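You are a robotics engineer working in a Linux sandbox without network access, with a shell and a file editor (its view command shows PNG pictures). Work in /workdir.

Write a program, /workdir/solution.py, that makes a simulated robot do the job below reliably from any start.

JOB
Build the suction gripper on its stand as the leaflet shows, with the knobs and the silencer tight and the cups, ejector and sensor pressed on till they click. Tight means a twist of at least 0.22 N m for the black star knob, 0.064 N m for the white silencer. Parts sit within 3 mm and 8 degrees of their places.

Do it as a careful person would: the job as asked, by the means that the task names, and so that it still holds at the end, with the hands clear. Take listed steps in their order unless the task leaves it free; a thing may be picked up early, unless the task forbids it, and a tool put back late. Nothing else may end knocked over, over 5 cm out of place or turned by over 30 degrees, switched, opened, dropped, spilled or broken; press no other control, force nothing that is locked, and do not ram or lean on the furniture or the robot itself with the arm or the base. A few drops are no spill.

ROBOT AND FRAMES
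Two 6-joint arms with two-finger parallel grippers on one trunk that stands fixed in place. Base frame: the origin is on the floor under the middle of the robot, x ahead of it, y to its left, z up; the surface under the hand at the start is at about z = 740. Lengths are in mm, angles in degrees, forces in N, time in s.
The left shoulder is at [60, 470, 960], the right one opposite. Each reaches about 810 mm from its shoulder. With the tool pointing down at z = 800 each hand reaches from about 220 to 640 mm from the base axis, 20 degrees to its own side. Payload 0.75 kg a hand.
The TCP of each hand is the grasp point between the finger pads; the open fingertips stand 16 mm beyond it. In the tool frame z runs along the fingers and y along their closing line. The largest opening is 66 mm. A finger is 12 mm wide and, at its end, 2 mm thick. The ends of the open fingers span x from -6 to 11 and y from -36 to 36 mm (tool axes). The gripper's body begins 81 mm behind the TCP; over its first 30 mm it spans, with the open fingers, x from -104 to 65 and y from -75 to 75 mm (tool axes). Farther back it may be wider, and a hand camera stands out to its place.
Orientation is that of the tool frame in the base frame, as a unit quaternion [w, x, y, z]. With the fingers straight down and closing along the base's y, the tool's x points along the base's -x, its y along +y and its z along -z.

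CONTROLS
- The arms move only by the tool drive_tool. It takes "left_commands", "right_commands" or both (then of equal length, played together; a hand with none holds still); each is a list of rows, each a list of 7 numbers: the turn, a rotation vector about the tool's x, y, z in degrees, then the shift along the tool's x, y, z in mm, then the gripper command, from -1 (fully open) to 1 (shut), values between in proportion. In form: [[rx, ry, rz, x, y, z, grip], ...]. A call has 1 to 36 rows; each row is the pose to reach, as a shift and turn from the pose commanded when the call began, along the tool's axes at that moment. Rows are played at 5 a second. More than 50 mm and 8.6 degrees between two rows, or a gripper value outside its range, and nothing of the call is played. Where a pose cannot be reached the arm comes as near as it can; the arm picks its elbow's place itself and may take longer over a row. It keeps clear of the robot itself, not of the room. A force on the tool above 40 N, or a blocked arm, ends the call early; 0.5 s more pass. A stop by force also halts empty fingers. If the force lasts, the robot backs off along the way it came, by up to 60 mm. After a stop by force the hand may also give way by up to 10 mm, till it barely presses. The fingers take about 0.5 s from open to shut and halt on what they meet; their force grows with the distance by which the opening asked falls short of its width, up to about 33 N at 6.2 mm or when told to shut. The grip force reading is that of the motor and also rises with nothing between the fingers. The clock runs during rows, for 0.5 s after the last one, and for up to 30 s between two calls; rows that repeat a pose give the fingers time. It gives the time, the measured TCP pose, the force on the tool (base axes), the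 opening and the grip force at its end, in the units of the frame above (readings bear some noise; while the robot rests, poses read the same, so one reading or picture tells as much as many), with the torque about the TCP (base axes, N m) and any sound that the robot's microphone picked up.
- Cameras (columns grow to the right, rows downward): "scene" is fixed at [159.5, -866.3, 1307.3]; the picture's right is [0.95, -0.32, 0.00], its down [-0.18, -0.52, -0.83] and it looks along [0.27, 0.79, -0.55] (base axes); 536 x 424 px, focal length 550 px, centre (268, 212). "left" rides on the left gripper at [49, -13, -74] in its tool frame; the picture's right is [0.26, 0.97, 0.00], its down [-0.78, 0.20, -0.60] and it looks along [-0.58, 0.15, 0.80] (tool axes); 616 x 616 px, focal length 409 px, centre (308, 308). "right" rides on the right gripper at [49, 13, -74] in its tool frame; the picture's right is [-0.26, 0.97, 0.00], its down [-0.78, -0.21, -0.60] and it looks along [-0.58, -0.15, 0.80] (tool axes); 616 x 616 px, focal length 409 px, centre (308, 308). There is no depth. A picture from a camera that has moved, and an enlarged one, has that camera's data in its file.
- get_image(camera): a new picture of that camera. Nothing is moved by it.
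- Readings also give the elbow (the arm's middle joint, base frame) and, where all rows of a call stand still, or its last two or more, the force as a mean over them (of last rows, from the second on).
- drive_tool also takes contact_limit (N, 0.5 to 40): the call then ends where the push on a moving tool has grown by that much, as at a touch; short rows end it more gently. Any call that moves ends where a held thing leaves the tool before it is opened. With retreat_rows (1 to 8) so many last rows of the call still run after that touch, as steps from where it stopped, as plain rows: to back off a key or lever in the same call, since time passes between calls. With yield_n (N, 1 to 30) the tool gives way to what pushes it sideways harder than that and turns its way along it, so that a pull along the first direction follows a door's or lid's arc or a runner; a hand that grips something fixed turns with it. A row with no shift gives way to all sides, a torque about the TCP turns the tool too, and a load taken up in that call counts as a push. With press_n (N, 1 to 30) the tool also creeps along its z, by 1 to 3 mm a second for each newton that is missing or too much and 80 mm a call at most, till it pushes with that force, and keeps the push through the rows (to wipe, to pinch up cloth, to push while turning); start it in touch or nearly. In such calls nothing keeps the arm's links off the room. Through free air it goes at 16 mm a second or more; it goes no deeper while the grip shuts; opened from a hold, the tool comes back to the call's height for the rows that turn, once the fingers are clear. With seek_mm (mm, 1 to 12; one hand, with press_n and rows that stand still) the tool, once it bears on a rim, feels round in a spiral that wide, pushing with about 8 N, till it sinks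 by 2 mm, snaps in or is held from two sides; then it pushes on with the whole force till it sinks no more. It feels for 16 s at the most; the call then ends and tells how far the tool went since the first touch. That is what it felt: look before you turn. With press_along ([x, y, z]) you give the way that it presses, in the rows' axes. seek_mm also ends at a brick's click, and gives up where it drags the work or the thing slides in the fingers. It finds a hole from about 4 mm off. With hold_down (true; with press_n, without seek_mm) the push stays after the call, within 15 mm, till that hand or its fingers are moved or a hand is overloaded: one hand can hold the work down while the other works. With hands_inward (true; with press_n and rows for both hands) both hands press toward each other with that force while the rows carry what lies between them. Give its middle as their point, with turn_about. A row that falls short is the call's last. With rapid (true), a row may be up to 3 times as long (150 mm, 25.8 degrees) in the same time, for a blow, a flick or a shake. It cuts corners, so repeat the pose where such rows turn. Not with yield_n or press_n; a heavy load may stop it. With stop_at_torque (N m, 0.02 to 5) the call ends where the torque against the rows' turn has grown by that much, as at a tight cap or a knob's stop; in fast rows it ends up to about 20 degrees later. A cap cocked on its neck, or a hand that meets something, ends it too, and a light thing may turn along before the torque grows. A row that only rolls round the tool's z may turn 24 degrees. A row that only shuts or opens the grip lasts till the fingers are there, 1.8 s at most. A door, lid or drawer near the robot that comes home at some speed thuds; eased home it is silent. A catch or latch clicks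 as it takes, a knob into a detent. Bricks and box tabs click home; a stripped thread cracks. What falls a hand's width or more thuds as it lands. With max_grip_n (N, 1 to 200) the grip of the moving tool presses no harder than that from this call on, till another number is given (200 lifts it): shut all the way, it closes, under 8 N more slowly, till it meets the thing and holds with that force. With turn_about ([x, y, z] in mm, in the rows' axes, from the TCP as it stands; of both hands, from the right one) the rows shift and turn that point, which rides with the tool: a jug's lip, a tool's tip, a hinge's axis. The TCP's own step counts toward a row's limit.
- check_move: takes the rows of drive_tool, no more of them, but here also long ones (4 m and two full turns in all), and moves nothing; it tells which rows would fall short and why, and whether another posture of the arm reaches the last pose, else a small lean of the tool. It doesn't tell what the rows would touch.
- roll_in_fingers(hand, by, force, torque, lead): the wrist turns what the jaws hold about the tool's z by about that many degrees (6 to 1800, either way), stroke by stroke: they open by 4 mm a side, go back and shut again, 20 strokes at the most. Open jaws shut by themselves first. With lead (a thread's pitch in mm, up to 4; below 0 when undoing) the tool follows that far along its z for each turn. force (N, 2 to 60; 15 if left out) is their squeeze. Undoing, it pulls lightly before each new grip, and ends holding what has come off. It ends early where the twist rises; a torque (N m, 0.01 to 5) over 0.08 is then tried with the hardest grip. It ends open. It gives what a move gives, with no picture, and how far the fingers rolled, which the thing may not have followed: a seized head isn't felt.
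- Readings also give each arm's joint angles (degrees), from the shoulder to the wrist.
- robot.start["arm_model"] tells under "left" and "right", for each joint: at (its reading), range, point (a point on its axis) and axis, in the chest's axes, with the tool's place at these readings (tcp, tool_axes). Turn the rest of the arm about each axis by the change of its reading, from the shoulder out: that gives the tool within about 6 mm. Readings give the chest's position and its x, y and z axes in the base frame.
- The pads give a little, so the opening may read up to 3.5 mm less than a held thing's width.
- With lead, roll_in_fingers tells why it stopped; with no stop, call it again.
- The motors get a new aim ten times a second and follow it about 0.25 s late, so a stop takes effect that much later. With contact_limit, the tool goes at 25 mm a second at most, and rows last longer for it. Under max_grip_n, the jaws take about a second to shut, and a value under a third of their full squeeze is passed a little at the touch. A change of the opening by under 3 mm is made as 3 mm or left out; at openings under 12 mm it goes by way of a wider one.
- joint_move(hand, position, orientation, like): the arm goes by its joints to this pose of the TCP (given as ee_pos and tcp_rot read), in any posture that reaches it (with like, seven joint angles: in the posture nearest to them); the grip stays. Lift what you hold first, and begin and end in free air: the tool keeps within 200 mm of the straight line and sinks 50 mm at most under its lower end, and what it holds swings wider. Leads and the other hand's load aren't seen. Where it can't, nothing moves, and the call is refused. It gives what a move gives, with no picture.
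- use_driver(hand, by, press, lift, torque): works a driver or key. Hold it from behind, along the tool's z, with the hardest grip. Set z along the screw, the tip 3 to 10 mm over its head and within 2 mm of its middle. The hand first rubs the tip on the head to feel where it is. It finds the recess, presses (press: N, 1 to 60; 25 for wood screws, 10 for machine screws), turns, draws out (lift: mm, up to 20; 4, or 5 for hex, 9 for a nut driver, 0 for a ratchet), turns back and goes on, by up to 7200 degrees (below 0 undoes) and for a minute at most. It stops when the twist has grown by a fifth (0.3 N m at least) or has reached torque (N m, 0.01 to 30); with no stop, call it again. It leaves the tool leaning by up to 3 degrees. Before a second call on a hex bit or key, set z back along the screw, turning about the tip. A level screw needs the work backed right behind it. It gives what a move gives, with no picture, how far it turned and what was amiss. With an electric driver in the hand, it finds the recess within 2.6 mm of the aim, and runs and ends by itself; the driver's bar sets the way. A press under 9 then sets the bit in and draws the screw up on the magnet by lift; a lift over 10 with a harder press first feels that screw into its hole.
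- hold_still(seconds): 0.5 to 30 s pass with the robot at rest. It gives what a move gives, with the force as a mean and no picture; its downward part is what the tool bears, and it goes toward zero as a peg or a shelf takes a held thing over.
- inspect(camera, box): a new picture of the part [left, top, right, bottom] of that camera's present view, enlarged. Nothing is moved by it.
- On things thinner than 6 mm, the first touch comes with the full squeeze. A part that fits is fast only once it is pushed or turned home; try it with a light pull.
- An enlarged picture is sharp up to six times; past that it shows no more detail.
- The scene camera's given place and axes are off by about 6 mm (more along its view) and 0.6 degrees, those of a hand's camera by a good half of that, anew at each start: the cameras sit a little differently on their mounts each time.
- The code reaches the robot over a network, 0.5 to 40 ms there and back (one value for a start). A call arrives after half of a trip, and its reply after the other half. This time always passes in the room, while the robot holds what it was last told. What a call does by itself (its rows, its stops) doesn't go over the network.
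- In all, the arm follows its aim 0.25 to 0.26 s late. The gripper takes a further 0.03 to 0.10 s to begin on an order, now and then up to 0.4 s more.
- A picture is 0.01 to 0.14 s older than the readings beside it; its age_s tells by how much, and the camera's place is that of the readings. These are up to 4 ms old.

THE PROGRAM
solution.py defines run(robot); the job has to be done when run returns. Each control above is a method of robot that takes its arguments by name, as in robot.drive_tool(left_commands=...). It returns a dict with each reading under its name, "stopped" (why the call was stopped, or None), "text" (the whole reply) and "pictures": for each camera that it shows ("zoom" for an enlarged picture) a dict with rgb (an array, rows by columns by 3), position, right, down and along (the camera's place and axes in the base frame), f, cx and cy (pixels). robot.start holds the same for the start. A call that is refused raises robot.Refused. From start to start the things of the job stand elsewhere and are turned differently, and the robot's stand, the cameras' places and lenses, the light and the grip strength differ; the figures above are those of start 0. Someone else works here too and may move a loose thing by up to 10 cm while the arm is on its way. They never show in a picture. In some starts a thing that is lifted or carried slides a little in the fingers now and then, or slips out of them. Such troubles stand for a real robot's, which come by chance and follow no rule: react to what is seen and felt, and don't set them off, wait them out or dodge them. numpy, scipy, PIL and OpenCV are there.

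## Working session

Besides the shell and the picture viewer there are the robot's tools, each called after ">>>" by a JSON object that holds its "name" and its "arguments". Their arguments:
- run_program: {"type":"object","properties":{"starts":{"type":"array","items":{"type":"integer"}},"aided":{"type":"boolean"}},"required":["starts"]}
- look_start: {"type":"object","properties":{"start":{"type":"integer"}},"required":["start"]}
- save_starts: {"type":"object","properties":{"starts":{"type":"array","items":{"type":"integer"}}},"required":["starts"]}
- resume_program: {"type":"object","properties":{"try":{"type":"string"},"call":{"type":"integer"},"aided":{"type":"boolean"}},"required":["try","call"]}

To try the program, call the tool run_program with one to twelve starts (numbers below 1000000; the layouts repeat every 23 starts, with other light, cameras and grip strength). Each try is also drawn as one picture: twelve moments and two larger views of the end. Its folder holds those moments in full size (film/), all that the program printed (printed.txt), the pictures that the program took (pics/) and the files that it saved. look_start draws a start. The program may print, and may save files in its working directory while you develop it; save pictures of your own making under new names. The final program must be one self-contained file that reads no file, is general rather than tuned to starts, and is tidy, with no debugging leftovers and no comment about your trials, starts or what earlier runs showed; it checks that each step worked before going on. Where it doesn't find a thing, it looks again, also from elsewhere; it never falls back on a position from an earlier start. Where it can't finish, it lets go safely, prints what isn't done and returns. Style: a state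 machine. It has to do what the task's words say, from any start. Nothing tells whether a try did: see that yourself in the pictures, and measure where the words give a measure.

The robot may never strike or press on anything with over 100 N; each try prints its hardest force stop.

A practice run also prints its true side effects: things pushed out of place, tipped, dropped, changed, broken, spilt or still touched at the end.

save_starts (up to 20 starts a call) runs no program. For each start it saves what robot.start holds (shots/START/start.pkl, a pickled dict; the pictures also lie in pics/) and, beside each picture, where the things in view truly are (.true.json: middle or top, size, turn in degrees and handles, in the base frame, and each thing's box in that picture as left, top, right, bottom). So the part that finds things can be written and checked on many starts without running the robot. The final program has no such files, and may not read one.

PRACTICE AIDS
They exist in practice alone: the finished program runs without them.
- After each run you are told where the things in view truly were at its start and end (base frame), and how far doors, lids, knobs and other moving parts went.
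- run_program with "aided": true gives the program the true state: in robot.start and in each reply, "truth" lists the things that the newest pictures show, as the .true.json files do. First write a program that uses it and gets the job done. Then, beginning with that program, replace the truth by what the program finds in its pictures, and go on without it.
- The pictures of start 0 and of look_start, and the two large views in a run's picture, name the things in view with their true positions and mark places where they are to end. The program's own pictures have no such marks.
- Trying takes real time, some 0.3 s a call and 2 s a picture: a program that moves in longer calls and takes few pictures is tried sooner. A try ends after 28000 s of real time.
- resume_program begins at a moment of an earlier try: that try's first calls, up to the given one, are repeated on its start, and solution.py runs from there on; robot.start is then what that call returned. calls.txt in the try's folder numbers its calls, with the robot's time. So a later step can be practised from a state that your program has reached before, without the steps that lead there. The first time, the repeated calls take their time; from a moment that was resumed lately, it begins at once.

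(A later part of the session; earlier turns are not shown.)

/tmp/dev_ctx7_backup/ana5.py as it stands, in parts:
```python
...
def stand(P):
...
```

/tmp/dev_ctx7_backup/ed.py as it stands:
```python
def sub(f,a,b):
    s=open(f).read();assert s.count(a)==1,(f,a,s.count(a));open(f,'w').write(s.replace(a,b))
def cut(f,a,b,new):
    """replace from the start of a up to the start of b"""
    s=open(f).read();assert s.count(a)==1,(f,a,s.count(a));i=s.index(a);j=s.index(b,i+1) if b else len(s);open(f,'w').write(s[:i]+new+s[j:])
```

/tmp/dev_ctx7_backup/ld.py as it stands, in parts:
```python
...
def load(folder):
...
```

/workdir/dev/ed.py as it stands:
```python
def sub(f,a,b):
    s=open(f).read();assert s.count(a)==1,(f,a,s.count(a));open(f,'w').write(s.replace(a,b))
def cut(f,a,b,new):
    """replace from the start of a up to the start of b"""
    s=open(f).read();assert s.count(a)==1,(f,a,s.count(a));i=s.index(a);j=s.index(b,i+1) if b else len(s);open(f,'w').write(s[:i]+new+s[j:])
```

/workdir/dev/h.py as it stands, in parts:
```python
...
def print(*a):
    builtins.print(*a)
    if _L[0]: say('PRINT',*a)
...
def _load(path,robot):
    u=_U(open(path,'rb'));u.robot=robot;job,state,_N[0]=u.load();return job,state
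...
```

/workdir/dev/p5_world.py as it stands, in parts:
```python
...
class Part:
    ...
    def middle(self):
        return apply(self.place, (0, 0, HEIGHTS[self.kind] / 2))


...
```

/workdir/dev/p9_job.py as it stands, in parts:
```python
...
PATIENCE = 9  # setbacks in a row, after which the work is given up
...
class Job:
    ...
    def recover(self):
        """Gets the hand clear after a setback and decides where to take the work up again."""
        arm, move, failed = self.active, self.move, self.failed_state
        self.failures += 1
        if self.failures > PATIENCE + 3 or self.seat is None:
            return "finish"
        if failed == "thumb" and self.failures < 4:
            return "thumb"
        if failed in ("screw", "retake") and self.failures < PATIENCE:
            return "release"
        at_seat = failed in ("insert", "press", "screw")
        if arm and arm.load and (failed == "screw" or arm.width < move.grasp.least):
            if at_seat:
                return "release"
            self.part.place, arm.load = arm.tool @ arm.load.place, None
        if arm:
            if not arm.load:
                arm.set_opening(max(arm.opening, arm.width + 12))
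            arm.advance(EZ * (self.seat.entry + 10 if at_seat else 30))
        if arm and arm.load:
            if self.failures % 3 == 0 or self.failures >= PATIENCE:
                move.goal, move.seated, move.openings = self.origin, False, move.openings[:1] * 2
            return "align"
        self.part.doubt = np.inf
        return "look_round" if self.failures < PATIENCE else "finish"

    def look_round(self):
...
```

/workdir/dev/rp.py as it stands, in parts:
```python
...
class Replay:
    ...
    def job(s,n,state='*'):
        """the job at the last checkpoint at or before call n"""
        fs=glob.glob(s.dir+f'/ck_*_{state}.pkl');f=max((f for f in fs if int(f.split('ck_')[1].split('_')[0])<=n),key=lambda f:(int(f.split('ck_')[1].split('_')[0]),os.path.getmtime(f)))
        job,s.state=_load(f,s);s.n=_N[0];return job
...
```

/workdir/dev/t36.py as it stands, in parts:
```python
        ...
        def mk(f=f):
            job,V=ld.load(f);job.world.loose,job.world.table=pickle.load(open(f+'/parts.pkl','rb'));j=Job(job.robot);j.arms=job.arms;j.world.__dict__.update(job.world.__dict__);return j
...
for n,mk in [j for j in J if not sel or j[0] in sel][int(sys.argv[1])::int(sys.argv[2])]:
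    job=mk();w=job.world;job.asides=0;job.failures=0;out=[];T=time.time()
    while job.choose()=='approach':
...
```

```bash
cd /workdir/dev; cat p4_arm.py p8_plan.py
```

```text
# ---------------------------------------------------------------- moving an arm

OPEN = 66.0  # widest opening of the fingers
REACH = 596.0  # farthest that the wrist is sent from the shoulder
STIFF = 584.0  # beyond this, the joints' friction can read as a force that stops a move
MARGINS = np.array([3, 0.6, 3, 3, 3, 3])  # kept from the ends of each joint's range
SLACK = np.array([0.3, 0.5, 0.55, 0.2, 0.25, 0.25])  # how far friction lets each joint trail its command
STIFFNESS = np.array([43, 265, 227, 10, 37, 10])  # of each joint, in N m per radian
BENCH, FOOT = (96.0, -140.0), (82.0, -48.0)  # how far these parts of the robot extend from a shoulder, and their tops
HAND_BALLS = np.array([(3, 30, 0, 38), (3, -30, 0, 38), (0, 40, -50, 48), (0, -40, -50, 48), (0, 52, -92, 52), (0, -52, -92, 52),
                       (43, 0, -92, 57), (-92, 0, -132, 58), (0, 0, -140, 62), (0, 0, -200, 62)])  # middles and radii


class Arm:
    """One arm with its fingers and its camera. Poses are true ones; joint angles are those that the motors read."""

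    def __init__(self, robot, side):
        self.robot, self.side = robot, side
        self.chain = Chain(robot.start["arm_model"][side], np.round(robot.start["chest position"]))
        self.offsets = np.zeros(6)  # true joint angles minus read ones
        self.bound = np.inf  # how far to the left the hand may go
        self.unsnapped = False  # whether a push fit under this hand has yet to click
        self.take(robot.start)
        self.given_mount = inv(self.chain.forward(self.joints)) @ View(robot.start["pictures"][side]).read
        self.mount = self.seen_mount = self.given_mount  # the camera in the tool frame
        self.gains = np.ones(3)
        self.command = self.joints
        self.sense = np.zeros(6)  # the way that each joint moved last
        self.opening = OPEN
        self.load = None  # the part in the fingers, placed in the tool frame

    def take(self, reply):
        self.reply = reply
        for sound in re.findall("pop|click|snap", str(reply.get("heard"))):
            self.unsnapped = sound == "pop"
        w, x, y, z = reply[self.side + "_tcp_rot"]
        self.position = reply[self.side + "_ee_pos"]
        self.joints = self.chain.inverse(pose(self.position, Rotation.from_quat([x, y, z, w]).as_matrix()))
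        read = np.array(reply[self.side + "_joint angles"])[JOINTS]
        if not abs(self.joints - read).max() < 1:
            self.joints = read
        self.width = reply[self.side + "_grip_width"]
        return reply

    def forward(self, joints):
        return self.chain.forward(joints + self.offsets)

    @property
    def tool(self):
        return self.forward(self.joints)

    @property
    def load_solids(self):
        return squashed(self.load.kind, self.width, self.load.place[1, :3])

    def stretch(self, tools):
        """Distance from the shoulder to the wrist."""
        return norm(tools[..., :3, 3] + tools[..., :3, :3] @ self.chain.wrist - self.chain.shoulder, axis=-1)

    def in_the_clear(self, joints):
        """Whether the hand keeps clear of the bench that carries the arms, of its own arm's foot and of the wall."""
        tools = self.chain.forward(joints)
        x, y, z = np.moveaxis(tools[..., :3, :3] @ HAND_BALLS[:, :3].T + tools[..., :3, 3:] - self.chain.shoulder[:, None], -2, 0)
        gaps = [np.hypot(np.maximum(out - extent, 0), np.maximum(z - top, 0))
                for out, (extent, top) in ((x, BENCH), (np.hypot(x, y), FOOT))]
        return np.all(np.minimum.reduce([*gaps, self.bound - self.chain.shoulder[1] - y]) > HAND_BALLS[:, 3], axis=-1)

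    def solve(self, tools):
        """Joint angles for tool poses; NaN where the arm would come too near to one of its limits."""
        joints = self.chain.inverse(tools) - self.offsets
        free = np.all((joints > self.chain.limits[:, 0] + MARGINS) & (joints < self.chain.limits[:, 1] - MARGINS), axis=-1)
        free &= (joints[..., 4] > 8) & (joints[..., 2] < 162) & (abs(joints[..., 3]) < 110)
        free &= (abs(joints[..., 5]) < 100) | (joints[..., 4] < 100)
        free &= (self.stretch(tools) < REACH) & self.in_the_clear(joints)
        return np.where(free[..., None], joints, np.nan)

    def lag(self, joints):
        """How far the command has to lead each joint, against friction and the arm's weight."""
        leverage = max(0.0, norm((self.chain.links(joints)[1] - self.chain.shoulder)[:2]) - 300) / 275
        return self.sense * SLACK + leverage * np.array([0, 0.35 * self.sense[1] - 0.75, 0, 0, 0, 0])

    def recover_command(self, share=1.0):
        """Infers the command that the robot holds from where its joints have come to rest."""
        self.command = self.command + share * (self.joints + self.lag(self.joints) - self.command)

    def play(self, commands, **options):
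        """Sends joint commands, one for each row, in as few calls as the rows allow."""
        commands = list(commands)
        while commands:
            origin, rows = inv(self.chain.forward(self.command)), []
            while commands and len(rows) < 36 and (not rows or norm(rows[-1][:3]) < 158):
                last = commands.pop(0)
                rows.append([*map(float, step_vector(origin @ self.chain.forward(last))), 1 - 2 * self.opening / OPEN])
            self.take(self.robot.drive_tool(**{self.side + "_commands": rows}, **options))
            self.command = last
            if self.reply["stopped"]:
                self.command, self.sense = self.joints, np.zeros(6)
                return False
        return True

    def between(self, start, end, speed):
        """Joint commands from start to end that begin and finish gently; speed is in mm a row."""
        tools = self.chain.forward(np.linspace(start, end, 9))
        steps = np.array([step_vector(inv(a) @ b) for a, b in zip(tools, tools[1:])])
        length = 8 * max(norm(steps[:, 3:], axis=1).max() / speed, norm(steps[:, :3], axis=1).max() / 6.5)
        shares = np.linspace(0, 1, int(1.5 * length) + 2)[1:, None]
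        return list(start + (end - start) * shares ** 2 * (3 - 2 * shares))

    def follow(self, waypoints):
        """Moves through joint waypoints and comes to rest; the last of several legs goes slowly."""
        commands, last, command = [], self.joints, self.command
        for joints in waypoints:
            moving, final = abs(joints - last) > 0.3, joints is waypoints[-1]
            self.sense = np.where(moving, np.sign(joints - last), self.sense)
            speed = 22.0 if final and self.forward(joints)[2, 3] < TABLE + 150 else 45.0
            commands += self.between(command, joints + self.lag(joints), speed)
            commands += commands[-1:] * (5 if final else 2)
            last, command = joints, commands[-1]
        arrived = self.play(commands)
        if arrived:
            self.recover_command(moving)
        return arrived

    def settle(self, target, direction, tolerance=0.9):
        """Comes to rest on the target, with every joint arriving the way it will go on along the direction."""
        goal, before = (self.chain.inverse(shift(*-back * direction) @ target) - self.offsets for back in (0, 3))
        motion = 6 * (goal - before)
        sense = np.where(motion < -0.1, -1.0, 1.0)
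        wind = sense * np.maximum(abs(motion), 0.7)
        for attempt in range(6):
            self.sense = -sense
            commands = self.between(self.command, goal - wind + self.lag(goal), 30.0)
            self.sense = sense
            commands += commands[-1:] + [goal - wind * share + self.lag(goal) for share in (0.6, 0.3, 0.1, 0, 0, 0)]
            arrived = self.play(commands)
            miss = self.tool[:3, 3] - target[:3, 3]
            if not arrived and self.stretch(target) < STIFF:
                return False
            self.recover_command(arrived * (0.6 if attempt else 0.9))
            if arrived and norm(np.cross(miss, direction)) < tolerance * (1 + 0.1 * attempt) and abs(miss @ direction) < 3.5:
                return True
        return norm(miss) < 4

    def advance(self, way, speed=6.0, **options):
        """Shifts the tool in a straight line; joints that turn back take up their slack, idle ones are relaxed."""
        shares = np.linspace(0, 1, int(norm(way) / speed) + 2)
        path = self.chain.inverse(np.array([shift(*way * share) @ self.tool for share in shares]))
        path = path[np.isfinite(path[:, 0])]
        motion, command = path[-1] - path[0], self.command - self.lag(self.joints)
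        self.sense = np.where(abs(motion) > 0.012 * norm(way), np.sign(motion), np.clip(self.sense, -0.3, 0.3))
        commands = list(command + self.lag(self.joints) + path[1:] - path[0]) or [self.command]
        return self.play(commands + commands[-1:] * 2, **options)

    def descend(self, target, speed=5.0, nudges=1):
        """Goes straight down to the height of a tool pose; gives how far above it the tool has stayed."""
        for attempt in range(1 + nudges):
            short = self.tool[2, 3] - target[2, 3]
            if short < 0.7 or not self.advance(-EZ * (min(short, 3.0) if attempt else short), speed):
                break
        return self.tool[2, 3] - target[2, 3]

    def nudge(self, goal):
        """Brings the joints that have stayed short of nearby angles there, without a wind-up."""
        short = np.clip((goal - self.joints) / 0.25, -1, 1)
        self.sense = 0.6 * short
        if self.play(np.linspace(self.command, goal + self.lag(goal), 3)[[1, 2, 2, 2]]):
            self.recover_command(0.7 * (abs(short) == 1))

    def relax(self):
        """Takes back whatever the command asks beyond carrying the arm's weight."""
        self.sense = np.zeros(6)
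        self.play(np.linspace(self.command, self.joints + self.lag(self.joints), 4)[1:])

    def push_home(self, forces):
        """Bears straight down harder and harder until it clicks; each joint is sent as far beyond its place as its softness asks."""
        levers = self.forward(self.joints + np.eye(6))[:, 2, 3] - self.tool[2, 3]
        start, beyond = self.command, -levers * np.degrees(1) ** 2 / 1000 / STIFFNESS
        last = 0
        for force in forces:
            if not self.unsnapped or not self.play(start + np.outer([*np.linspace(last, force, 6)[1:], force, force, force], beyond)):
                break
            last = force
        self.relax()

    def trace(self, path, stride, **options):
        """Follows a path of joint angles, with a row for every so many of its points."""
        commands, path = [], path[np.int32(np.linspace(0, len(path) - 1, (len(path) - 2) // stride + 2))]
        for last, joints in zip([path[0], *path], path):
            self.sense = np.clip((joints - last) / 0.2, -1, 1)
            commands.append(joints + self.lag(joints))
        return self.play(commands[1:] + commands[-1:], rapid=True, **options)

    @property
    def twist(self):
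        """The torque on the tool against a clockwise roll, in N m."""
        return -self.tool[:3, 2] @ self.reply[self.side + "_moment"]

    def set_opening(self, opening, **options):
        self.opening = float(np.clip(opening, 0, OPEN))
        self.play([self.command] * 2, **options)

    def picture(self):
        return HandView(self, self.robot.get_image(camera=self.side)["pictures"][self.side])


class HandView(View):
    """A picture of a hand's camera, with the state of the arm that took it."""

    def __init__(self, arm, picture):
        super().__init__(picture, arm.gains)
        self.arm, self.width = arm, arm.width
        self.joints = arm.chain.inverse(pose(arm.position, (self.read @ inv(arm.given_mount))[:3, :3]))
        if not abs(self.joints - arm.joints).max() < 3:
            self.joints = arm.joints
        self.fingers = finger_tips(self.width + 2) + finger_roots(self.width)

    @property
    def tool(self):
        return self.arm.forward(self.joints)

    @property
    def camera(self):
        return self.tool @ self.arm.mount

    def bodies(self, things=()):
        """The fingers and the given (solids, pose) things of the base frame, in the camera's frame."""
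        to_camera = inv(self.camera)
        return [(self.fingers, inv(self.arm.mount))] + [(solids, to_camera @ place) for solids, place in things]

    def hidden(self, bodies, margin):
        """Mask of the pixels that lie on the bodies or within a margin of them."""
        grid = np.stack(np.meshgrid(*(np.arange(1.5, side, 4) for side in self.size)), axis=-1)
        mask = np.uint8(self.cast(bodies, grid.reshape(-1, 2)) >= 0).reshape(grid.shape[:2])
        mask = cv2.resize(mask, tuple(self.size), interpolation=cv2.INTER_NEAREST)
        return cv2.dilate(mask, cv2.getStructuringElement(cv2.MORPH_ELLIPSE, (2 * margin + 1,) * 2)) > 0

    def pixels(self, points):
        return self.project(apply(inv(self.camera), points))

    def on_level(self, pixels, height):
        """Where the rays through the pixels meet a level plane."""
        camera = self.camera
        rays = self.rays(pixels) @ camera[:3, :3].T
        return camera[:3, 3] + rays * (height - camera[2, 3]) / np.minimum(rays[..., 2:], -1e-3)


# ---------------------------------------------------------------- seats and grasps

class Seat:
    """Where one part belongs, in the frame of the stand or of the part on another seat."""

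    def __init__(self, name, kind, base, place, entry):
        self.name, self.kind, self.base, self.place = name, kind, base, place
        self.entry = entry  # how high above the seat the part first meets what it goes onto


def leaflet_steps():
    """The seats in the order of the leaflet; within one step the order is free."""
    ends = {"left": STUD_Y, "right": -STUD_Y}
    steps = [[Seat(f"{end} cross arm", "arm", None, shift(0, y, BEAM), 24) for end, y in ends.items()],
             [Seat(f"{end} star knob", "knob", None, shift(0, y, BEAM + BAR), 11.5) for end, y in ends.items()],
             [Seat("sensor", "sensor", None, shift(0, RING_Y, BEAM), 12),
              Seat("ejector", "ejector", None, shift(0, FRAME_Y, BEAM) @ spin(z=90), 5.5)],
             [Seat("silencer", "silencer", "ejector", shift(z=26), 9)]]
    height = BAR
    for kind in ("spring", "collar", "cup"):
        steps.append([Seat(f"{end} {pin} {kind}", kind, f"{end} cross arm", shift(x, 0, height), PIN_TOP - height)
                      for end in ends for pin, x in (("far", PIN_X), ("near", -PIN_X))])
        height += HEIGHTS[kind]
    return steps


STEPS = leaflet_steps()
SEATS = {seat.name: seat for seats in STEPS for seat in seats}
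SCREWED, PRESSED = ("knob", "silencer"), ("sensor", "ejector", "cup")


class Pinch:
    """A place where the fingers can take a part, by the pose of an upright hand there."""

    def __init__(self, frame, width, depths, cost=0.0, at_seat=0.0, skew=0):
        self.frame, self.width, self.depths = frame, width, depths
        self.cost, self.at_seat = cost, at_seat
        self.skew = skew  # fingers that close this far askew on a lying part turn it square to them


def across(height, x=0.0, yaw=0):
    return tool_down((x, 0, height), yaw)


def end_to_end(kind):
    return Pinch(shift(z=HEIGHTS[kind] / 2) @ spin(x=90) @ across(0), HEIGHTS[kind], (4,), 1, np.inf, 24)


PINCHES = {
    "arm": [Pinch(across(8, x), 26, (4,), abs(x) / 25) for x in (0, 25, -25)]
    + [Pinch(across(24, PIN_X, yaw), 8, (9,), 2, np.inf) for yaw in (90, -90)],
    "knob": [Pinch(across(20), 34, (9, 5))],
    "sensor": [Pinch(across(31), 18, (9, 4)), Pinch(across(22), 18, (4,), 1, np.inf, 48), end_to_end("sensor")],
    "ejector": [Pinch(across(18), 22, (9,)), Pinch(across(16, yaw=90), 56, (8, 5), 0.5, 1, 12), end_to_end("ejector")],
    "silencer": [Pinch(across(23), 18, (9, 4)), Pinch(across(17), 18, (4,), 1, np.inf, 48), end_to_end("silencer")],
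    "spring": [Pinch(across(15), 13, (8, 4, 1.5), skew=12)],
    "collar": [Pinch(across(7), 16, (4.5, 2.5), skew=12)],
    "cup": [Pinch(across(21.5), 30, (9, 4), skew=12)],
}
LEANS = np.array([0, 4, 8, 15, 22, 30, 38, 42, 45, 48, 52, 60, 75, 90, 110, 128, 132, 135, 138, 142, 160, 180])
# The lean of the hand against the part that costs as much at the seat as a third of a regrasp.
SEAT_LEANS = {"arm": 12, "knob": 15, "silencer": 15, "sensor": 15, "ejector": 15, "cup": 15, "spring": 20, "collar": 20}
RETAKE = 4.0  # cost of letting go of a part that is started on its thread, to turn it with a less leaning hand
REGRASP = 3.0  # cost of putting a part down and taking it anew
RISE = 28.0  # the open fingers wait this high above a pinch
HOVER = 16.0  # a part waits this high above what it goes onto
LANDMARKS = [(x, y, BEAM) for x in (-PIN_X, -24, 24, PIN_X) for y in np.linspace(-150, 150, 9)]
HAND_HULL = hand_points(40)[ConvexHull(hand_points(40)).vertices]


class Grasp:
    """One way to hold a part: the tool's poses in the part's frame that the part's symmetry makes alike."""

    def __init__(self, kind, pinch, lean, depth):
        self.width, self.skew = pinch.width, pinch.skew
        self.lean, self.least = lean, 12.0 if kind == "cup" else self.width - 5.5  # a smaller opening shows empty fingers
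        self.pad = np.array([0.0 if kind in SCREWED and abs(lean) < 10 else 2.5, 0, TIP[2] - depth])
        tool = pinch.frame @ spin(y=lean) @ shift(*-self.pad)
        self.tools = np.array([spin(z=angle) @ tool for angle in range(0, 360, PERIODS.get(kind, 15))])
        self.rise = RISE + 26 * (self.width < 10)  # a pin stands far up between the fingers
        self.cost = pinch.cost + 0.15 * (pinch.depths[0] - depth)
        self.turn_cost = (lean / 3) ** 2 if kind in SCREWED else 0.0
        steep = abs(lean) <= (22 if kind in SCREWED else 46)
        self.seat_cost = pinch.at_seat + (lean / SEAT_LEANS[kind]) ** 2 + min(self.turn_cost, RETAKE) if steep else np.inf


GRASPS = {kind: [Grasp(kind, pinch, lean, depth) for pinch in pinches for depth in pinch.depths
                 for lean in np.unique(np.r_[LEANS, -LEANS[:-1]])] for kind, pinches in PINCHES.items()}


class Move:
    """One pick and place: an arm, a grasp, the tool's poses in the part's frame at both ends, and the goal."""

    def __init__(self, arm, grasp, pick, put, openings, goal, seated, cost):
        self.arm, self.grasp, self.pick, self.put = arm, grasp, pick, put
        self.openings, self.goal, self.seated, self.cost = openings, goal, seated, cost


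class Planner:
    """Finds the cheapest series of moves that takes a part to its goal, by way of free spots on the table if need be."""

    def __init__(self, world, arms, part, obstacles, unrest=0.0):
        self.world, self.arms, self.obstacles = world, arms, obstacles
        bottom = apply(part.place, SKINS[part.kind])[:, 2].min()
        floor = next((level for level in (TABLE, TABLE + PLATE) if abs(level - bottom) < 5.5), bottom)
        self.part = part = Part(part.kind, shift(z=floor - bottom) @ part.place)
        self.upright = part.place[2, 2] > 0.9
        self.grasps = [grasp for grasp in GRASPS[part.kind] if abs(grasp.lean) <= 52 or not self.upright]
        self.holds = np.array([grasp.tools for grasp in self.grasps])
        self.unrest = unrest  # after failures, chance costs bring other grasps into play
        self.skews = [0] if self.upright else list(range(-48, 49, 12))
        self.sources = [shift(*part.middle) @ spin(z=skew) @ shift(*-part.middle) @ part.place for skew in self.skews]
        if part.kind in REVERSIBLE and not self.upright:
            self.sources += [place @ shift(z=HEIGHTS[part.kind]) @ spin(y=180) for place in self.sources]
            self.skews *= 2
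        askew = [[abs(skew) / 8 if abs(skew) <= grasp.skew else np.inf for grasp in self.grasps] for skew in self.skews]
        self.picks = self.price(self.sources, RISE) + np.float32(askew)[..., None]

    def spots(self):
        """Poses in which the part can be put down on the bare table."""
        kind, places = self.part.kind, []
        radius = norm(SKINS[kind] - (0, 0, HEIGHTS[kind] / 2), axis=1).max() + 14
        table = cv2.morphologyEx(np.uint8(self.world.table), cv2.MORPH_CLOSE, np.ones((5, 5)))
        roomy = cv2.distanceTransform(np.pad(table, 1), cv2.DIST_L2, 3)[1:-1, 1:-1] * CELL > min(radius, 60) + 15
        for centre in CELLS[::4, ::5][roomy[::4, ::5]]:
            if min(norm((centre - arm.chain.shoulder)[:2]) for arm in self.arms) > 600:
                continue
            for rest in RESTS[kind][:1 if self.upright else 2]:
                period = PERIODS.get(kind, 1) if rest[2, 2] > 0.9 else 360
                for yaw in range(0, period, 30):
                    place = shift(*centre) @ spin(z=yaw) @ rest
                    if self.obstacles.clearance(apply(place, SKINS[kind][::3]), 16.0) >= 16:
                        places.append(place)
        return places

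    def price(self, places, rise):
        """Costs by arm, place, grasp and tool pose, as far as reach and the table decide them."""
        holds = self.holds
        if len(places) > 60:
            return np.concatenate([self.price(places[start:start + 60], rise) for start in range(0, len(places), 60)], axis=1)
        places = np.reshape(places, (-1, 4, 4))
        costs = np.full((len(self.arms), len(places), *holds.shape[:2]), np.inf, np.float32)
        level, down = (np.einsum("pi,gvi->pgv", places[:, 2, :3], holds[..., :3, axis]) for axis in (1, 2))
        index = np.nonzero((abs(level) < 0.2) & (down < -0.55))
        tools = places[index[0]] @ holds[index[1:]]
        lowest = (tools[:, 2, :3] @ HAND_HULL.T).min(1) + tools[:, 2, 3]
        common = np.where(lowest > TABLE + 1.4, 1.5 * (1 + down[index]) + 30 * level[index] ** 2, np.inf)
        common += np.array([grasp.cost / 2 for grasp in self.grasps])[index[1]]
        for arm, row in zip(self.arms, costs):
            raised = shift(z=rise) @ tools
            stretch = np.maximum(arm.stretch(tools), arm.stretch(raised))
            near = (stretch < REACH) & np.isfinite(common)
            joints, above, stretch = arm.solve(tools[near]), arm.solve(raised[near]), stretch[near]
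            cost = common[near] + 0.6 * (np.maximum(stretch - 520, 0) / 76) ** 2 + (np.maximum(stretch - 578, 0) / 12) ** 2
            cost += 0.4 * (joints[:, 5] / 180) ** 2 + 0.3 * (joints[:, 3] / 60) ** 2 + np.maximum(25 - joints[:, 4], 0) / 20
            row[tuple(each[near] for each in index)] = np.nan_to_num(cost + 0 * above[:, 0], nan=np.inf, posinf=np.inf)
        return costs

    def squeeze(self, tool, grasp, seated, skew):
        """The best opening of the fingers round the part, and what the nearness of other things costs there."""
        tool, gaps, enough = (shift(z=3) @ tool, (4,), 2.0) if seated else (tool, (7, 3.5), 6.0)
        options = []
        for gap in gaps:
            opening = min(OPEN, grasp.width + 2 * gap + abs(skew) * (0.3 + abs(skew) / 400))
            fingers = np.vstack([hand_points(width)[:-len(PALM)] for width in (opening, grasp.width)])
            free = min(self.obstacles.clearance(apply(tool, fingers), enough), self.obstacles.clearance(apply(tool, PALM), 12.0) - 6)
            options.append((3 * (1 - free / enough) ** 2 + 0.15 * (gaps[0] - gap) if free > 0.5 else np.inf, opening))
            if free >= enough:
                break
        return min(options)

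    def solve(self, goals, puts, seated):
        """The first move of the cheapest series that ends on the first goal if that is a seat, or else on any goal."""
        places, first, openings = self.sources + goals, len(self.sources), {}
        costs = np.concatenate([self.picks, puts], axis=1)
        chance = np.random.default_rng(int(100 * self.unrest))
        for shape in (costs[:, :1].shape, (len(places), 1, 1)):
            costs += self.unrest * chance.random(shape, np.float32)
        best = costs.min(-1)
        for _ in range(1500):
            to_go = np.full(len(places), np.inf, np.float32)
            to_go[first:first + 1 if seated else None] = 0
            for _ in range(4 if seated and len(goals) > 1 else 1):
                finish = (best[:, first:] + to_go[first:, None]).min(1)
                to_go = np.minimum(to_go, REGRASP + (best + finish[:, None]).min((0, 2)))
            place, series = int(to_go[:first].argmin()), []
            total = to_go[place] - REGRASP
            if not np.isfinite(total):
                return None
            while to_go[place] > 0 and len(series) < 8:
                arm, grasp = np.unravel_index((best[:, place] + finish).argmin(), finish.shape)
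                goal = first + int((best[arm, first:, grasp] + to_go[first:]).argmin())
                series += [(arm, each, grasp, int(costs[arm, each, grasp].argmin())) for each in (place, goal)]
                place = goal
            # Clearances take time, so they are checked only for the poses that come into question.
            unchecked = [key for key in dict.fromkeys(series) if key not in openings]
            if not unchecked:
                (arm, source, grasp, pick), (_, goal, _, put) = series[:2]
                hold = self.holds[grasp, pick]
                return Move(self.arms[arm], self.grasps[grasp], inv(self.part.place) @ places[source] @ hold, hold,
                            [openings[key] for key in series[:2]], places[goal] @ self.holds[grasp, put] @ inv(hold),
                            seated and goal == first, total)
            for key in unchecked:
                extra, openings[key] = self.squeeze(places[key[1]] @ self.holds[key[2:]], self.grasps[key[2]],
                                                    seated and key[1] == first, self.skews[key[1]] if key[1] < first else 0)
                costs[key] += extra
                best[key[:3]] = costs[key[:3]].min()
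        return None

    def can_pick(self):
        """Whether the fingers can get at the part with some room to spare."""
        keys = sorted(map(tuple, np.argwhere(np.isfinite(self.picks))), key=self.picks.__getitem__)
        return any(self.squeeze(self.sources[place] @ self.holds[grasp, hold], self.grasps[grasp], False, self.skews[place])[0] < 1.5
                   for _, place, grasp, hold in keys)

    def blindness(self, place):
        """Costs of the tool poses round a place from which a hand's camera sees little of the stand."""
        cameras = np.array([place @ self.holds @ arm.mount for arm in self.arms])
        marks = (apply(self.world.stand, LANDMARKS) - cameras[..., None, :3, 3]) @ cameras[..., :3, :3]
        return np.maximum(1 - 4 * (abs(marks[..., :2]).max(-1) < 0.7 * marks[..., 2]).mean(-1), 0)[:, None]

    def to_seat(self, seat, direct=False):
        place = self.world.seat_pose(seat)
        puts = self.price([place], seat.entry + HOVER) + np.float32(self.blindness(shift(z=seat.entry) @ place))
        puts += np.array([grasp.seat_cost for grasp in self.grasps])[:, None]
        move = self.solve([place], puts, True)
        if not direct and (move is None or move.cost > REGRASP + 1):
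            spots = self.spots()
            move = self.solve([place] + spots, np.concatenate([puts, self.price(spots, RISE)], axis=1), True) or move
        return move

    def to_turn(self):
        """The best hold for turning the part where it is."""
        costs = np.float32([grasp.seat_cost + grasp.turn_cost for grasp in self.grasps])
        return self.solve([self.part.place], self.picks + costs[:, None], True)

    def aside(self):
        """A move to an open spot, far from the stand and from the other parts."""
        others = [part.middle for part in self.world.loose]
        spots = [spot for spot in self.spots() if self.world.off_plate(spot[:3, 3]) > 100]
        crowding = [max(0, 2 - norm(others - spot[:3, 3], axis=1).min() / 70) for spot in spots]
        return self.solve(spots, self.price(spots, RISE) + np.float32(crowding)[:, None, None], False) if spots else None
```

```bash
cd /workdir/dev; cat h.py; nproc; free -g; df -h /workdir | tail -1; ls ../runs | tail -12
```

```text
# ================= dev harness
import resource,builtins,pickle,time,io,os,sys,traceback
np.set_printoptions(precision=1,suppress=True,linewidth=170)
_L=[None];_N=[0];_NOTES=[];_LAST={}
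def say(*a):
    s=' '.join(f'{x:.2f}' if isinstance(x,float) else str(x) for x in a)
    if _L[0]: _L[0].write('      '+s+'\n');_L[0].flush()
    else: print('      '+s)
def print(*a):
    builtins.print(*a)
    if _L[0]: say('PRINT',*a)
def note(tag,view,fit):
    say(tag,'sup',fit.support,'n',fit.count,'err',fit.error,'sd',fit.spread.round(2).tolist())
    if hasattr(fit,'marks'):
        _NOTES.append((_N[0],tag,view.project(apply(fit.place,fit.marks[0])).astype('f4'),fit.marks[3]))
class _P(pickle.Pickler):
    def persistent_id(s,o):
        if isinstance(o,type) and globals().get(o.__name__) is o: return o.__name__
        if isinstance(o,_R): return '@robot'
class _U(pickle.Unpickler):
    def persistent_load(s,i): return s.robot if i=='@robot' else globals()[i]
class _R:
    def __init__(s,robot): s.r=robot;s.start=robot.start;s.Refused=robot.Refused;s.rec=[];s.job=None
    def __getattr__(s,k):
        f=getattr(s.r,k)
        def call(**kw):
            r=f(**kw);_N[0]+=1;_LAST['r']=r
            if r.get('truth'): _LAST['truth']=r['truth']
            s.rec.append((_N[0],k,{a:({c:{x:y for x,y in p.items() if x!='rgb'} for c,p in b.items()} if a=='pictures' else b) for a,b in r.items()}))
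            side=kw.get('hand') or kw.get('camera') or ('left' if 'left_commands' in kw else 'right')
            o={a:(len(b) if a.endswith('commands') else b) for a,b in kw.items() if a not in('hand','camera','press_along','rapid','stop_at_torque')}
            ex=[l for l in r['text'].split('\n') if l.strip() and not l.startswith(('left_','right_','clock','chest','left joints allow','right joints allow','stops so far','stopped in'))] if k!='get_image' else []
            if _L[0] and 'clock' not in r: _L[0].write(f'  {_N[0]} pic {side[0]}\n')
            elif _L[0]:
                _L[0].write(f"  {_N[0]} {r['clock']:.0f}s {k[:5]} {side[0]} {' '.join(f'{a[:7]}={b}' for a,b in o.items())} p{r[side+'_ee_pos']} F{r.get(side+'_mean force',r[side+'_wrist_force'])} M{r[side+'_moment']} w{r[side+'_grip_width']} g{r[side+'_finger_force']} {r['stopped'] or ''} {' | '.join(ex)}\n");_L[0].flush()
            return r
        return call
def _save(job,state):
    sights,job.world.sights=job.world.sights,[];reps=[a.reply for a in job.arms]
    for a in job.arms: a.reply={k:v for k,v in a.reply.items() if k!='pictures'}
    with open(f'ck_{_N[0]}_{state}.pkl','wb') as f: _P(f).dump((job,state,_N[0]))
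    job.world.sights=sights
def _load(path,robot):
    u=_U(open(path,'rb'));u.robot=robot;job,state,_N[0]=u.load();return job,state
def run(robot):
    R=_R(robot);_L[0]=open('log.txt','w')
    SETUP(robot)
    if RESUME and robot.start['clock']>0:
        job,state=_load(RESUME,R)
        for a in job.arms: a.unsnapped=getattr(a,'unsnapped',False)
        for k,v in dict(searches=0,failed_state=None,misses=[],to_go=None).items(): setattr(job,k,getattr(job,k,v))
        R.start=pickle.load(open(os.path.dirname(RESUME)+'/start.pkl','rb'))
    else: job,state=Job(R),'locate_stand'
    pickle.dump(R.start,open('start.pkl','wb'))
    try:
        while state not in('done','stop','give_up') and not STOP(job,state):
            _L[0].write(f"{state} {job.seat.name if job.seat else ''} @{_N[0]}\n")
            if state not in('locate_stand','calibrate','survey'): _save(job,state)
            if state=='grasp': m=job.move;say('move',m.arm.side,'lean',m.grasp.lean,'w',m.grasp.width,m.openings,'pad',m.grasp.pad,'cost',float(m.cost),'seated',m.seated,'at',job.part.middle)
            state=job.step(state)
        _save(job,state)
    except Exception: print(traceback.format_exc()[-900:])
    finally: pickle.dump((R.rec,_NOTES),open('rec.pkl','wb'))
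    print(state,_N[0],len(job.world.fitted),'cpu',round(time.process_time()),'MB',resource.getrusage(0).ru_maxrss//1024)
2
               total        used        free      shared  buff/cache   available
Mem:               3           0           3           0           0           3
Swap:              0           0           0
/dev/vda        252G  3.4G   78G   5% /
034_start13
034_start15
034_start9
035_start13
036_start0
036_start1
036_start11
036_start12
036_start13
036_start15
036_start18
036_start9
```

```bash
cd /workdir/dev; python3 - <<'E'
from ed import *
sub('t36.py',"job=mk();w=job.world;","job=mk();w=job.world;[setattr(a,'bound',w.stand[1,3]+690) for a in job.arms];")
sub('p9_job.py','''        self.part.doubt = np.inf
        return "look_round" if self.failures < PATIENCE else "finish"
''','''        if self.failures >= PATIENCE:
            return "finish"
        if self.part is None:
            return "choose"
        self.part.doubt = np.inf
        return "look_round"
''')
E
grep -n "TABLE_END" p*.py | head -3; (timeout 560 python3 t36.py 0 2 > o0.txt 2>&1 &  timeout 560 python3 t36.py 1 2 > o1.txt 2>&1; wait); cat o0.txt o1.txt | sort -n | cut -c1-330
```

```text
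p5_world.py:7:TABLE_END = 650.0  # the table reaches this far to either side of the stand, and a wall stands beyond its left end
p5_world.py:137:        return np.all(abs(apply(inv(self.stand), points)[..., :2] - (110, 0)) < np.add((310, TABLE_END), margin), axis=-1)
p9_job.py:100:                    arm.bound = world.stand[1, 3] + TABLE_END + 40
0 [401. -18.] 19 knob r-38w34 r0w34; sensor r-90w18 r-42w18 r0w18; ejector l-90w56 l-42w56 l-4w22; silencer r-132w34 r-42w18 l0w18 (33s)
MB 390
MB 423
1 [449.  30.] 19 *silencer r-138w18s36; arm r-22w8 r0w26; knob l-4w34; silencer r90w18 l-52w18 l0w18; collar l48w16 l0w16 (43s)
2 [396. -20.] 19 knob l4w34; ejector l-52w56s12 l-4w22; silencer r-90w18 t7 r-45w18 t7 l0w18 (31s)
3 [400. -23.] 19 knob l-22w34 l0w34; silencer r45w18 r-4w18; cup r-30w30 l0w30 (26s)
4 [345. 127.] 19 *silencer r-160w34; *cup l0w30; silencer r45w18 l-22w18 l0w18 (34s)
5 [353. 130.] 19 knob l-30w34 l0w34; silencer r52w18 l-22w18 l0w18 (16s)
6 [347.  30.] 19 knob r-15w34 r0w34; sensor l-142w44s12 t9 l52w18 l-4w18; ejector l90w56 l-42w56 l0w22; silencer l38w18s36 l0w18 (44s)
7 [350.  30.] 19 knob r-22w34 r0w34; sensor r-135w44 t7 r52w18 r0w18; silencer r52w18 t6 r-8w18 (42s)
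8 [403.  80.] 19 knob l-38w34 r0w34; sensor l-128w18 l52w18 l-4w18; silencer r128w18 l48w18 l0w18; collar l30w16 (27s)
9 [349. -23.] 14 knob r-15w34 (21s)
10 [350. 131.] 19 silencer r-4w34 l52w18 l0w18 (21s)
11 [350. 130.] 19 *collar r4w16; knob l-4w34; sensor r110w18 l52w18 l0w18; silencer r90w18 l52w18 l0w18; collar l30w16 (31s)
12 [400. -21.] 19  (18s)
13 [403.  77.] 19 knob l-22w34 l0w34; sensor r90w18 l48w18 l-4w18; silencer l-110w18 l52w18 l0w18; cup l-30w30 l0w30 (29s)
14 [397. -24.] 19 arm r-22w8 r0w26; knob r-30w34 r0w34; sensor r-135w44 t6 r52w18 t6 r0w18; silencer r-52w18s12 t7 l0w18 (34s)
15 [349.  31.] 19 knob r-22w34 r0w34; knob NONE[230.  25.]; sensor r52w18s12 r0w18; ejector l-4w35 l-42w56 l0w22; silencer r48w18s12 t7 r-8w18 (29s)
16 [399. -22.] 19 sensor r-90w18 r-42w18 t6 r0w18; spring r-38w13 l0w13; collar r-30w16 (30s)
17 [453. -16.] 19 *silencer l-132w34s12; *collar l38w16; arm r42w26 r0w26; silencer l90w18 l52w18 l-8w18; spring r45w13 l0w13; cup l-38w30 l-8w30 (41s)
18 [402. -20.] 19 knob r-22w34 r0w34; sensor r52w18s12 r0w18; ejector l-90w56 l-42w56 l-4w22; spring r-30w13 (31s)
19 [398. 279.] 19 arm r-4w26 l0w26; knob l-15w34 l0w34; knob r-8w34 l0w34; sensor r90w18 l52w18 l0w18; silencer l0w34 l52w18 l0w18; spring r-22w13 l0w13 (22s)
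```

```bash
cd /workdir/dev; cat > t57.py <<'E'
from rp import *
from rp import _load
import dv
for run in ('036_start9','036_start15'):
    d='/workdir/runs/'+run
    c=sorted(glob.glob(d+'/ck_*_choose.pkl'),key=lambda f:int(f.split('ck_')[1].split('_')[0]))[0]
    job=_load(c,type('R',(),dict(start=None)))[0]
    rec=pickle.load(open(d+'/rec.pkl','rb'))[0]
    T={}
    for n,k,r in rec[:int(c.split('ck_')[1].split('_')[0])]:
        for t in r.get('truth',[]): T[t['name']]=t
    print(run,c)
    print(' found',[(p.kind,*p.middle.round().astype(int).tolist()) for p in job.world.loose])
    print(' true',[(n[:14],*np.round(t['centre']).astype(int).tolist()) for n,t in T.items() if 'centre' in t])
E
python3 t57.py
```

```text
036_start9 /workdir/runs/036_start9/ck_44_choose.pkl
 found [('arm', 368, -264, 769), ('cup', 544, -282, 754), ('knob', 480, -81, 753), ('knob', 614, -266, 753), ('sensor', 550, -43, 749), ('collar', 517, -219, 746), ('spring', 485, 125, 751), ('spring', 238, -113, 751), ('spring', 491, 19, 751), ('cup', 526, 195, 754), ('silencer', 461, -344, 749), ('cup', 444, 324, 754), ('ejector', 532, 347, 751), ('collar', 381, 192, 746), ('collar', 479, 239, 746), ('arm', 280, 312, 769), ('spring', 218, 245, 751), ('cup', 363, -495, 754), ('sensor', 160, -414, 749)]
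 true [('green spring', 492, 23, 751), ('red cross arm', 372, -262, 769), ('brass collar', 185, -413, 746), ('blue suction c', 369, -492, 754), ('black star kno', 618, -261, 753), ('grey vacuum ej', 529, 351, 751), ('white silencer', 466, -341, 749)]
036_start15 /workdir/runs/036_start15/ck_48_choose.pkl
 found [('cup', 460, -121, 754), ('cup', 588, -338, 754), ('ejector', 477, 126, 750), ('knob', 230, 25, 753), ('knob', 498, -7, 753), ('collar', 458, -233, 746), ('sensor', 513, -229, 749), ('spring', 466, 180, 751), ('spring', 516, 44, 751), ('silencer', 384, -233, 749), ('collar', 327, -307, 746), ('spring', 259, -280, 751), ('cup', 302, 230, 754), ('arm', 417, 285, 769), ('spring', 460, 457, 751), ('collar', 221, 326, 746), ('collar', 297, 365, 746), ('arm', 340, -379, 768), ('cup', 229, 425, 754)]
 true [('green spring', 257, -281, 751), ('red cross arm', 337, -380, 769), ('brass collar', 324, -308, 746), ('blue suction c', 585, -341, 754), ('black star kno', 233, 28, 753), ('grey vacuum ej', 478, 124, 751)]
```

```bash
cd /workdir/dev; cat p5_world.py p7_travel.py
```

```text
# ---------------------------------------------------------------- what is where

CELL = 10.0  # the table is mapped in cells of this size
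CELLS = np.stack(np.broadcast_arrays(np.arange(170, 800, CELL)[:, None], np.arange(-640, 690, CELL), TABLE), axis=-1)
TABLE_END = 650.0  # the table reaches this far to either side of the stand, and a wall stands beyond its left end
TABLE_COLOUR = np.array([145.0, 152.0, 148.5])  # each camera is balanced to show the table like this


class Part:
    def __init__(self, kind, place):
        self.kind, self.place = kind, place

    @property
    def body(self):
        return SHAPES[self.kind], self.place

    @property
    def middle(self):
        return apply(self.place, (0, 0, HEIGHTS[self.kind] / 2))


class Obstacles:
    """Convex solids in the base frame, for clearance checks."""

    def __init__(self, bodies):
        corners = [apply(place, solid.corners) for solids, place in bodies for solid in solids]
        self.low, self.high = (np.array([pick(c, 0) for c in corners]).reshape(-1, 3) for pick in (np.min, np.max))
        self.planes = [solid.planes @ inv(place) for solids, place in bodies for solid in solids]

    def clearance(self, points, enough):
        """The least distance of the points from the solids, if that is less than enough."""
        gap = enough
        overlap = (self.high > points.min(0) - gap) & (self.low < points.max(0) + gap)
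        for index in np.flatnonzero(overlap.all(1)):
            near = points[points[:, 2] < self.high[index, 2] + gap]
            near = near[np.all((near > self.low[index] - gap) & (near < self.high[index] + gap), axis=1)]
            if len(near):
                gap = min(gap, (near @ self.planes[index][:, :3].T + self.planes[index][:, 3]).max(1).min())
        return gap


class World:
    """What is known of the stand, the leaflet, the table and the parts."""

    def __init__(self):
        self.stand = self.leaflet = None
        self.loose, self.fitted = [], {}
        self.sights = []  # pictures of the stand with their fits
        self.seen, self.table = np.zeros((2, *CELLS.shape[:2]), bool)

    def furniture(self):
        things = [(STAND, self.stand), (LEAFLET, self.leaflet)]
        return [thing for thing in things if thing[1] is not None] + [part.body for part in self.fitted.values()]

    def obstacles(self, without=(), seats=()):
        """All but some loose parts, and with the given seats filled."""
        return Obstacles(self.furniture() + [part.body for part in self.loose if part not in without]
                         + [(SHAPES[seat.kind], self.seat_pose(seat)) for seat in seats])

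    def seat_pose(self, seat):
        if seat.base in self.fitted:
            return self.fitted[seat.base].place @ seat.place
        return (self.seat_pose(SEATS[seat.base]) if seat.base else self.stand) @ seat.place

    def observe(self, view):
        """Brings the map of the table and the list of loose parts up to date; gives the parts in the picture."""
        finder = Finder(view, self)
        shown, pixels = self.cells_in(view)
        dark = cv2.morphologyEx(np.uint8(finder.looks[..., 2] < -0.15), cv2.MORPH_OPEN, np.ones((45, 45)))
        self.seen |= shown & (view.sample(dark, pixels) == 0)
        self.table |= shown & (view.sample(np.uint8(finder.bare & finder.near & ~finder.plate), pixels) > 0)
        unconfirmed, found = list(self.loose), []
        for part in finder.search():
            alike = [old for old in unconfirmed if old.kind == part.kind]
            old = min(alike, key=lambda old: norm(old.middle - part.middle), default=None)
            if old is None or norm(old.middle - part.middle) > (60 if part.kind == "arm" else 16):
                self.loose.append(part)
                old = part
            else:
                unconfirmed.remove(old)
                if part.doubt < max(1.2 * old.doubt, 330):
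                    vars(old).update(vars(part))
            found.append(old)
        for old in unconfirmed:
            if finder.is_gone(old) or any(norm(old.middle - part.middle) < 12 and part.doubt < old.doubt for part in found):
                self.loose.remove(old)
        return found

    def calibrate(self):
        """Finds the stand's place and the arms' joint offsets and camera mounts that explain all pictures of the stand."""
        arms = list(dict.fromkeys(view.arm for view, _ in self.sights))
        noise = np.diag(np.square([0.08, 0.08, 0.08, 0.4, 0.4, 0.4]))
        weights = [np.linalg.inv(np.linalg.cholesky(np.linalg.inv(fit.information) + noise)) for _, fit in self.sights]
        first, beam = self.stand, shift(z=BEAM)

        def errors(values):
            self.stand, priors = first @ pose((*values[:2], 0), turn(values[2] * EZ)), [values[:3] / 100]
            for arm, (offsets, change) in zip(arms, values[3:].reshape(-1, 2, 6)):
                tips = shift(*apply(inv(arm.seen_mount), TIP))
                arm.offsets, arm.mount = offsets, arm.seen_mount @ tips @ step(change) @ inv(tips)
                priors += [offsets / 3, change / (0.4, 0.4, 0.4, 0.1, 0.12, 0.8)]
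            misses = [weight @ step_vector(inv(view.camera @ fit.place @ beam) @ self.stand @ beam)
                      for (view, fit), weight in zip(self.sights, weights)]
            return np.concatenate(misses + priors)

        start = np.concatenate([np.zeros(3)] + [np.r_[arm.offsets, np.zeros(6)] for arm in arms])
        errors(least_squares(errors, start, loss="soft_l1", f_scale=2, xtol=1e-4).x)

    def find_leaflet(self, views):
        """Searches behind the stand for the outline of a sheet that is brighter and warmer than its surroundings."""
        width, rise = SHEET[0] / 2 * EY, unit(SHEET_RISE)
        shares = np.linspace(0.05, 0.95, 8)[:, None]
        rims = [(-width + 2 * shares * width, rise)] + [(side * width + shares * SHEET_RISE, -side * EY) for side in (1, -1)]
        inner, outer = (np.vstack([rim + side * 7 * inward for rim, inward in rims]) for side in (1, -1))
        feet = np.array([(x, y, 0) for x in np.arange(160, 400, 6.0) for y in np.arange(-180, 181, 6.0)])
        yaws = np.arange(-16, 17, 2.0)
        merit = np.zeros((len(yaws), len(feet)))
        for view in views:
            paper = cv2.GaussianBlur(view.looks @ np.float32([1.5, 0.5, 1]), (0, 0), 1.0)
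            paper[view.hidden(view.bodies([(STAND, self.stand)]), 4)] = np.nan
            paper[[0, -1]] = paper[:, [0, -1]] = np.nan
            for row, yaw in zip(merit, yaws):
                inside, outside = (view.sample(paper, view.pixels(apply(self.stand, feet[:, None] + apply(spin(z=yaw), rim))))
                                   for rim in (inner, outer))
                row += np.nansum(np.tanh((inside - outside) / 0.1), axis=1)
        best, foot = np.unravel_index(merit.argmax(), merit.shape)
        self.leaflet = self.stand @ pose(feet[foot], turn(yaws[best] * EZ))

    def off_plate(self, points):
        """How far points lie outside the edge of the stand's plate, seen from above."""
        return (abs(apply(inv(self.stand), points)[..., :2]) - (90, 180)).max(-1)

    def in_range(self, points, margin=0.0):
        """Whether points lie in the region round the stand that is searched for parts."""
        return np.all(abs(apply(inv(self.stand), points)[..., :2] - (110, 0)) < np.add((310, TABLE_END), margin), axis=-1)

    def wanted(self):
        """The cells where parts can lie in sight: not under the stand, nor behind the leaflet."""
        beside = (self.off_plate(CELLS) > 10) & self.in_range(CELLS, -15)
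        on_leaflet = apply(inv(self.leaflet), CELLS)
        behind = (on_leaflet[..., 0] > -15) & (abs(on_leaflet[..., 1]) < SHEET[0] / 2 + 15 + 0.4 * on_leaflet[..., 0])
        return beside & ~behind

    def cells_in(self, view):
        """Which cells of the table a picture shows well, and their pixels."""
        pixels = view.pixels(CELLS)
        sight = view.camera[:3, 3] - CELLS
        shown = view.inside(pixels, 16) & (norm(sight, axis=-1) < np.minimum(640, 1.7 * sight[..., 2]))
        hidden = view.hidden(view.bodies(), 16) | view.hidden(view.bodies(self.furniture()), 4)
        return shown & (view.sample(np.uint8(hidden), pixels) == 0), pixels

    def balance(self, views):
        """Sets one camera's colour gains by the table beside the stand."""
        beside = np.all(abs(apply(inv(self.stand), CELLS)[..., :2] - (40, 0)) < (160, 400), axis=-1)
        colours = []
        for view in views:
            shown, pixels = self.cells_in(view)
            colours.append(view.sample(view.rgb, pixels)[shown & beside])
        views[0].arm.gains = TABLE_COLOUR / np.median(np.vstack(colours), axis=0)
        for view in views:
            view.balance(view.arm.gains)


def find_mount(views):
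    """The place of a hand's camera in the tool frame, from the open fingers that all its pictures share."""
    view, shared = copy.copy(views[0]), np.percentile([each.rgb for each in views], 70, axis=0)
    guess, tips = inv(view.arm.given_mount), finger_tips(OPEN, "black")

    def refine(start, reaches):
        return Fit(view, tips, guess, [0.35, 0.35, 0.35, 4, 4, 4], [(finger_roots(OPEN), start)], reaches, start=start)

    view.rgb = np.clip(shared, *np.outer((0.45, 0.7), np.median(shared, axis=(0, 1))))
    view.balance(view.arm.gains)
    fits = [refine(refine(shift(*move) @ guess, (24, 14, 8)).place, (4, 2)) for move in itertools.product((-7, 0, 7), repeat=3)]
    view.rgb = shared
    view.balance(view.arm.gains)
    return inv(refine(max(fits, key=lambda fit: fit.support - 0.2 * fit.error).place, (3, 2, 2)).place)


def find_stand(view):
    """Searches a picture for the black ring and frame on the beam and fits the whole stand there."""
    size, half = 1.5, 50
    grid = np.stack(np.broadcast_arrays(np.arange(150, 700, size), np.arange(-480, 480, size)[:, None], TABLE + BEAM + 4), -1)
    light = view.sample(view.light, view.pixels(grid))
    around = cv2.morphologyEx(light, cv2.MORPH_CLOSE, np.ones((11, 11)))
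    lines = cv2.GaussianBlur((around - light) / (around + 30), (0, 0), 1.5)
    window = (2 * half + 1,) * 2
    level = np.sqrt(np.maximum(cv2.blur(lines ** 2, window) - cv2.blur(lines, window) ** 2, 0) + 4e-4)[half:-half, half:-half]
    marks = [(x, FRAME_Y + y, 0) for x, y in ((13, 30), (-13, 30), (-13, -30), (13, -30))] + [(0, RING_Y, 0)]
    found = []
    for yaw in range(0, 360, 5):
        *frame, ring = np.int32(np.round(apply(spin(z=yaw), marks)[:, :2] / size + half))
        pattern = cv2.circle(cv2.polylines(np.zeros(window, np.float32), [np.array(frame)], True, 1.0, 2), tuple(ring), 8, 1.0, 3)
        pattern = cv2.GaussianBlur(pattern, (0, 0), 1.5)
        _, score, _, (column, row) = cv2.minMaxLoc(cv2.matchTemplate(lines, pattern, cv2.TM_CCOEFF) / level / pattern.std())
        found.append((score, yaw, *grid[row + half, column + half, :2]))
    _, yaw, x, y = max(found)
    guess = inv(view.camera) @ pose((x, y, TABLE), turn(yaw * EZ))
    fit = Fit(view, STAND, guess, [5, 5, 5, 5, 5, 20], view.bodies(), (12, 9, 6, 4, 3, 2), shift(z=BEAM))
    return fit if fit.support > 0.6 and fit.count > 120 else None


# ---------------------------------------------------------------- ways through free air

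SIGHT = unit(np.array([-0.3, 0.0, 1.0]))  # a line of sight that the fingers leave free, in the tool frame
BERTH = 25.0  # clearance for fast moves, in which the soft joints cut corners


def facing(arm, point, lean=0.0, roll=0.0, sway=0.0):
    """Tool pose at a point: leaning away from the shoulder, swayed sideways and rolled about the fingers."""
    return tool_down(point, heading(point - arm.chain.shoulder)) @ spin(y=-lean) @ spin(x=sway) @ spin(z=roll)


def viewpoint(arm, point, distance, lean=0.0, roll=0.0, sway=0.0):
    """Tool pose from which the camera sees a point at a distance."""
    return facing(arm, point, lean, roll, sway) @ shift(*-arm.mount[:3, 3] - distance * SIGHT)


def carried_points(arm):
    """Points on the hand and on its load, in the tool frame."""
    points = hand_points(max(arm.width, arm.opening))
    return points if arm.load is None else np.vstack([points, apply(arm.load.place, SKINS[arm.load.kind])])


def room(obstacles, points, enough):
    """Clearance of points from the obstacles and from the table."""
    return obstacles.clearance(points, min(enough, points[:, 2].min() - TABLE))


def lifted(arm, joints, height):
    """Joint angles for the tool raised to a height, and drawn in as far as the arm's reach asks."""
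    tool = arm.forward(joints)
    tool[2, 3] = max(tool[2, 3], height)
    inward = unit((arm.chain.shoulder - tool[:3, 3]) * (1, 1, 0))
    options = arm.solve(np.array([shift(*inward * way) @ tool for way in range(0, 160, 8)]))
    options = options[np.isfinite(options[:, 0])]
    return options[0] if len(options) else joints


def route(arm, goal, obstacles):
    """Joint waypoints that go up, across at the lowest height that leaves a wide berth, and down."""
    points, ways = carried_points(arm), []
    heights = arm.forward(np.array([arm.joints, goal]))[:, 2, 3]
    for height in [0] + [heights.min() + more for more in (40, 70, 100, 140, 190, 250, 320)]:
        start, end = (lifted(arm, joints, height) for joints in (arm.joints, goal))
        path = np.linspace(start, end, int(abs(end - start) @ [0.5, 0.4, 0.4, 0.2, 0.2, 0.1]) + 2)
        berth = min(room(obstacles, apply(tool, points), BERTH) for tool in arm.forward(path))
        ways.append((berth - 10 * (not arm.in_the_clear(path[1:]).all()), height, start, end))
        if ways[-1][0] >= BERTH:
            break
    waypoints = [arm.joints, *max(ways)[2:], goal]
    return [b for a, b in zip(waypoints, waypoints[1:]) if abs(b - a).max() > 0.01] or [goal]
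```

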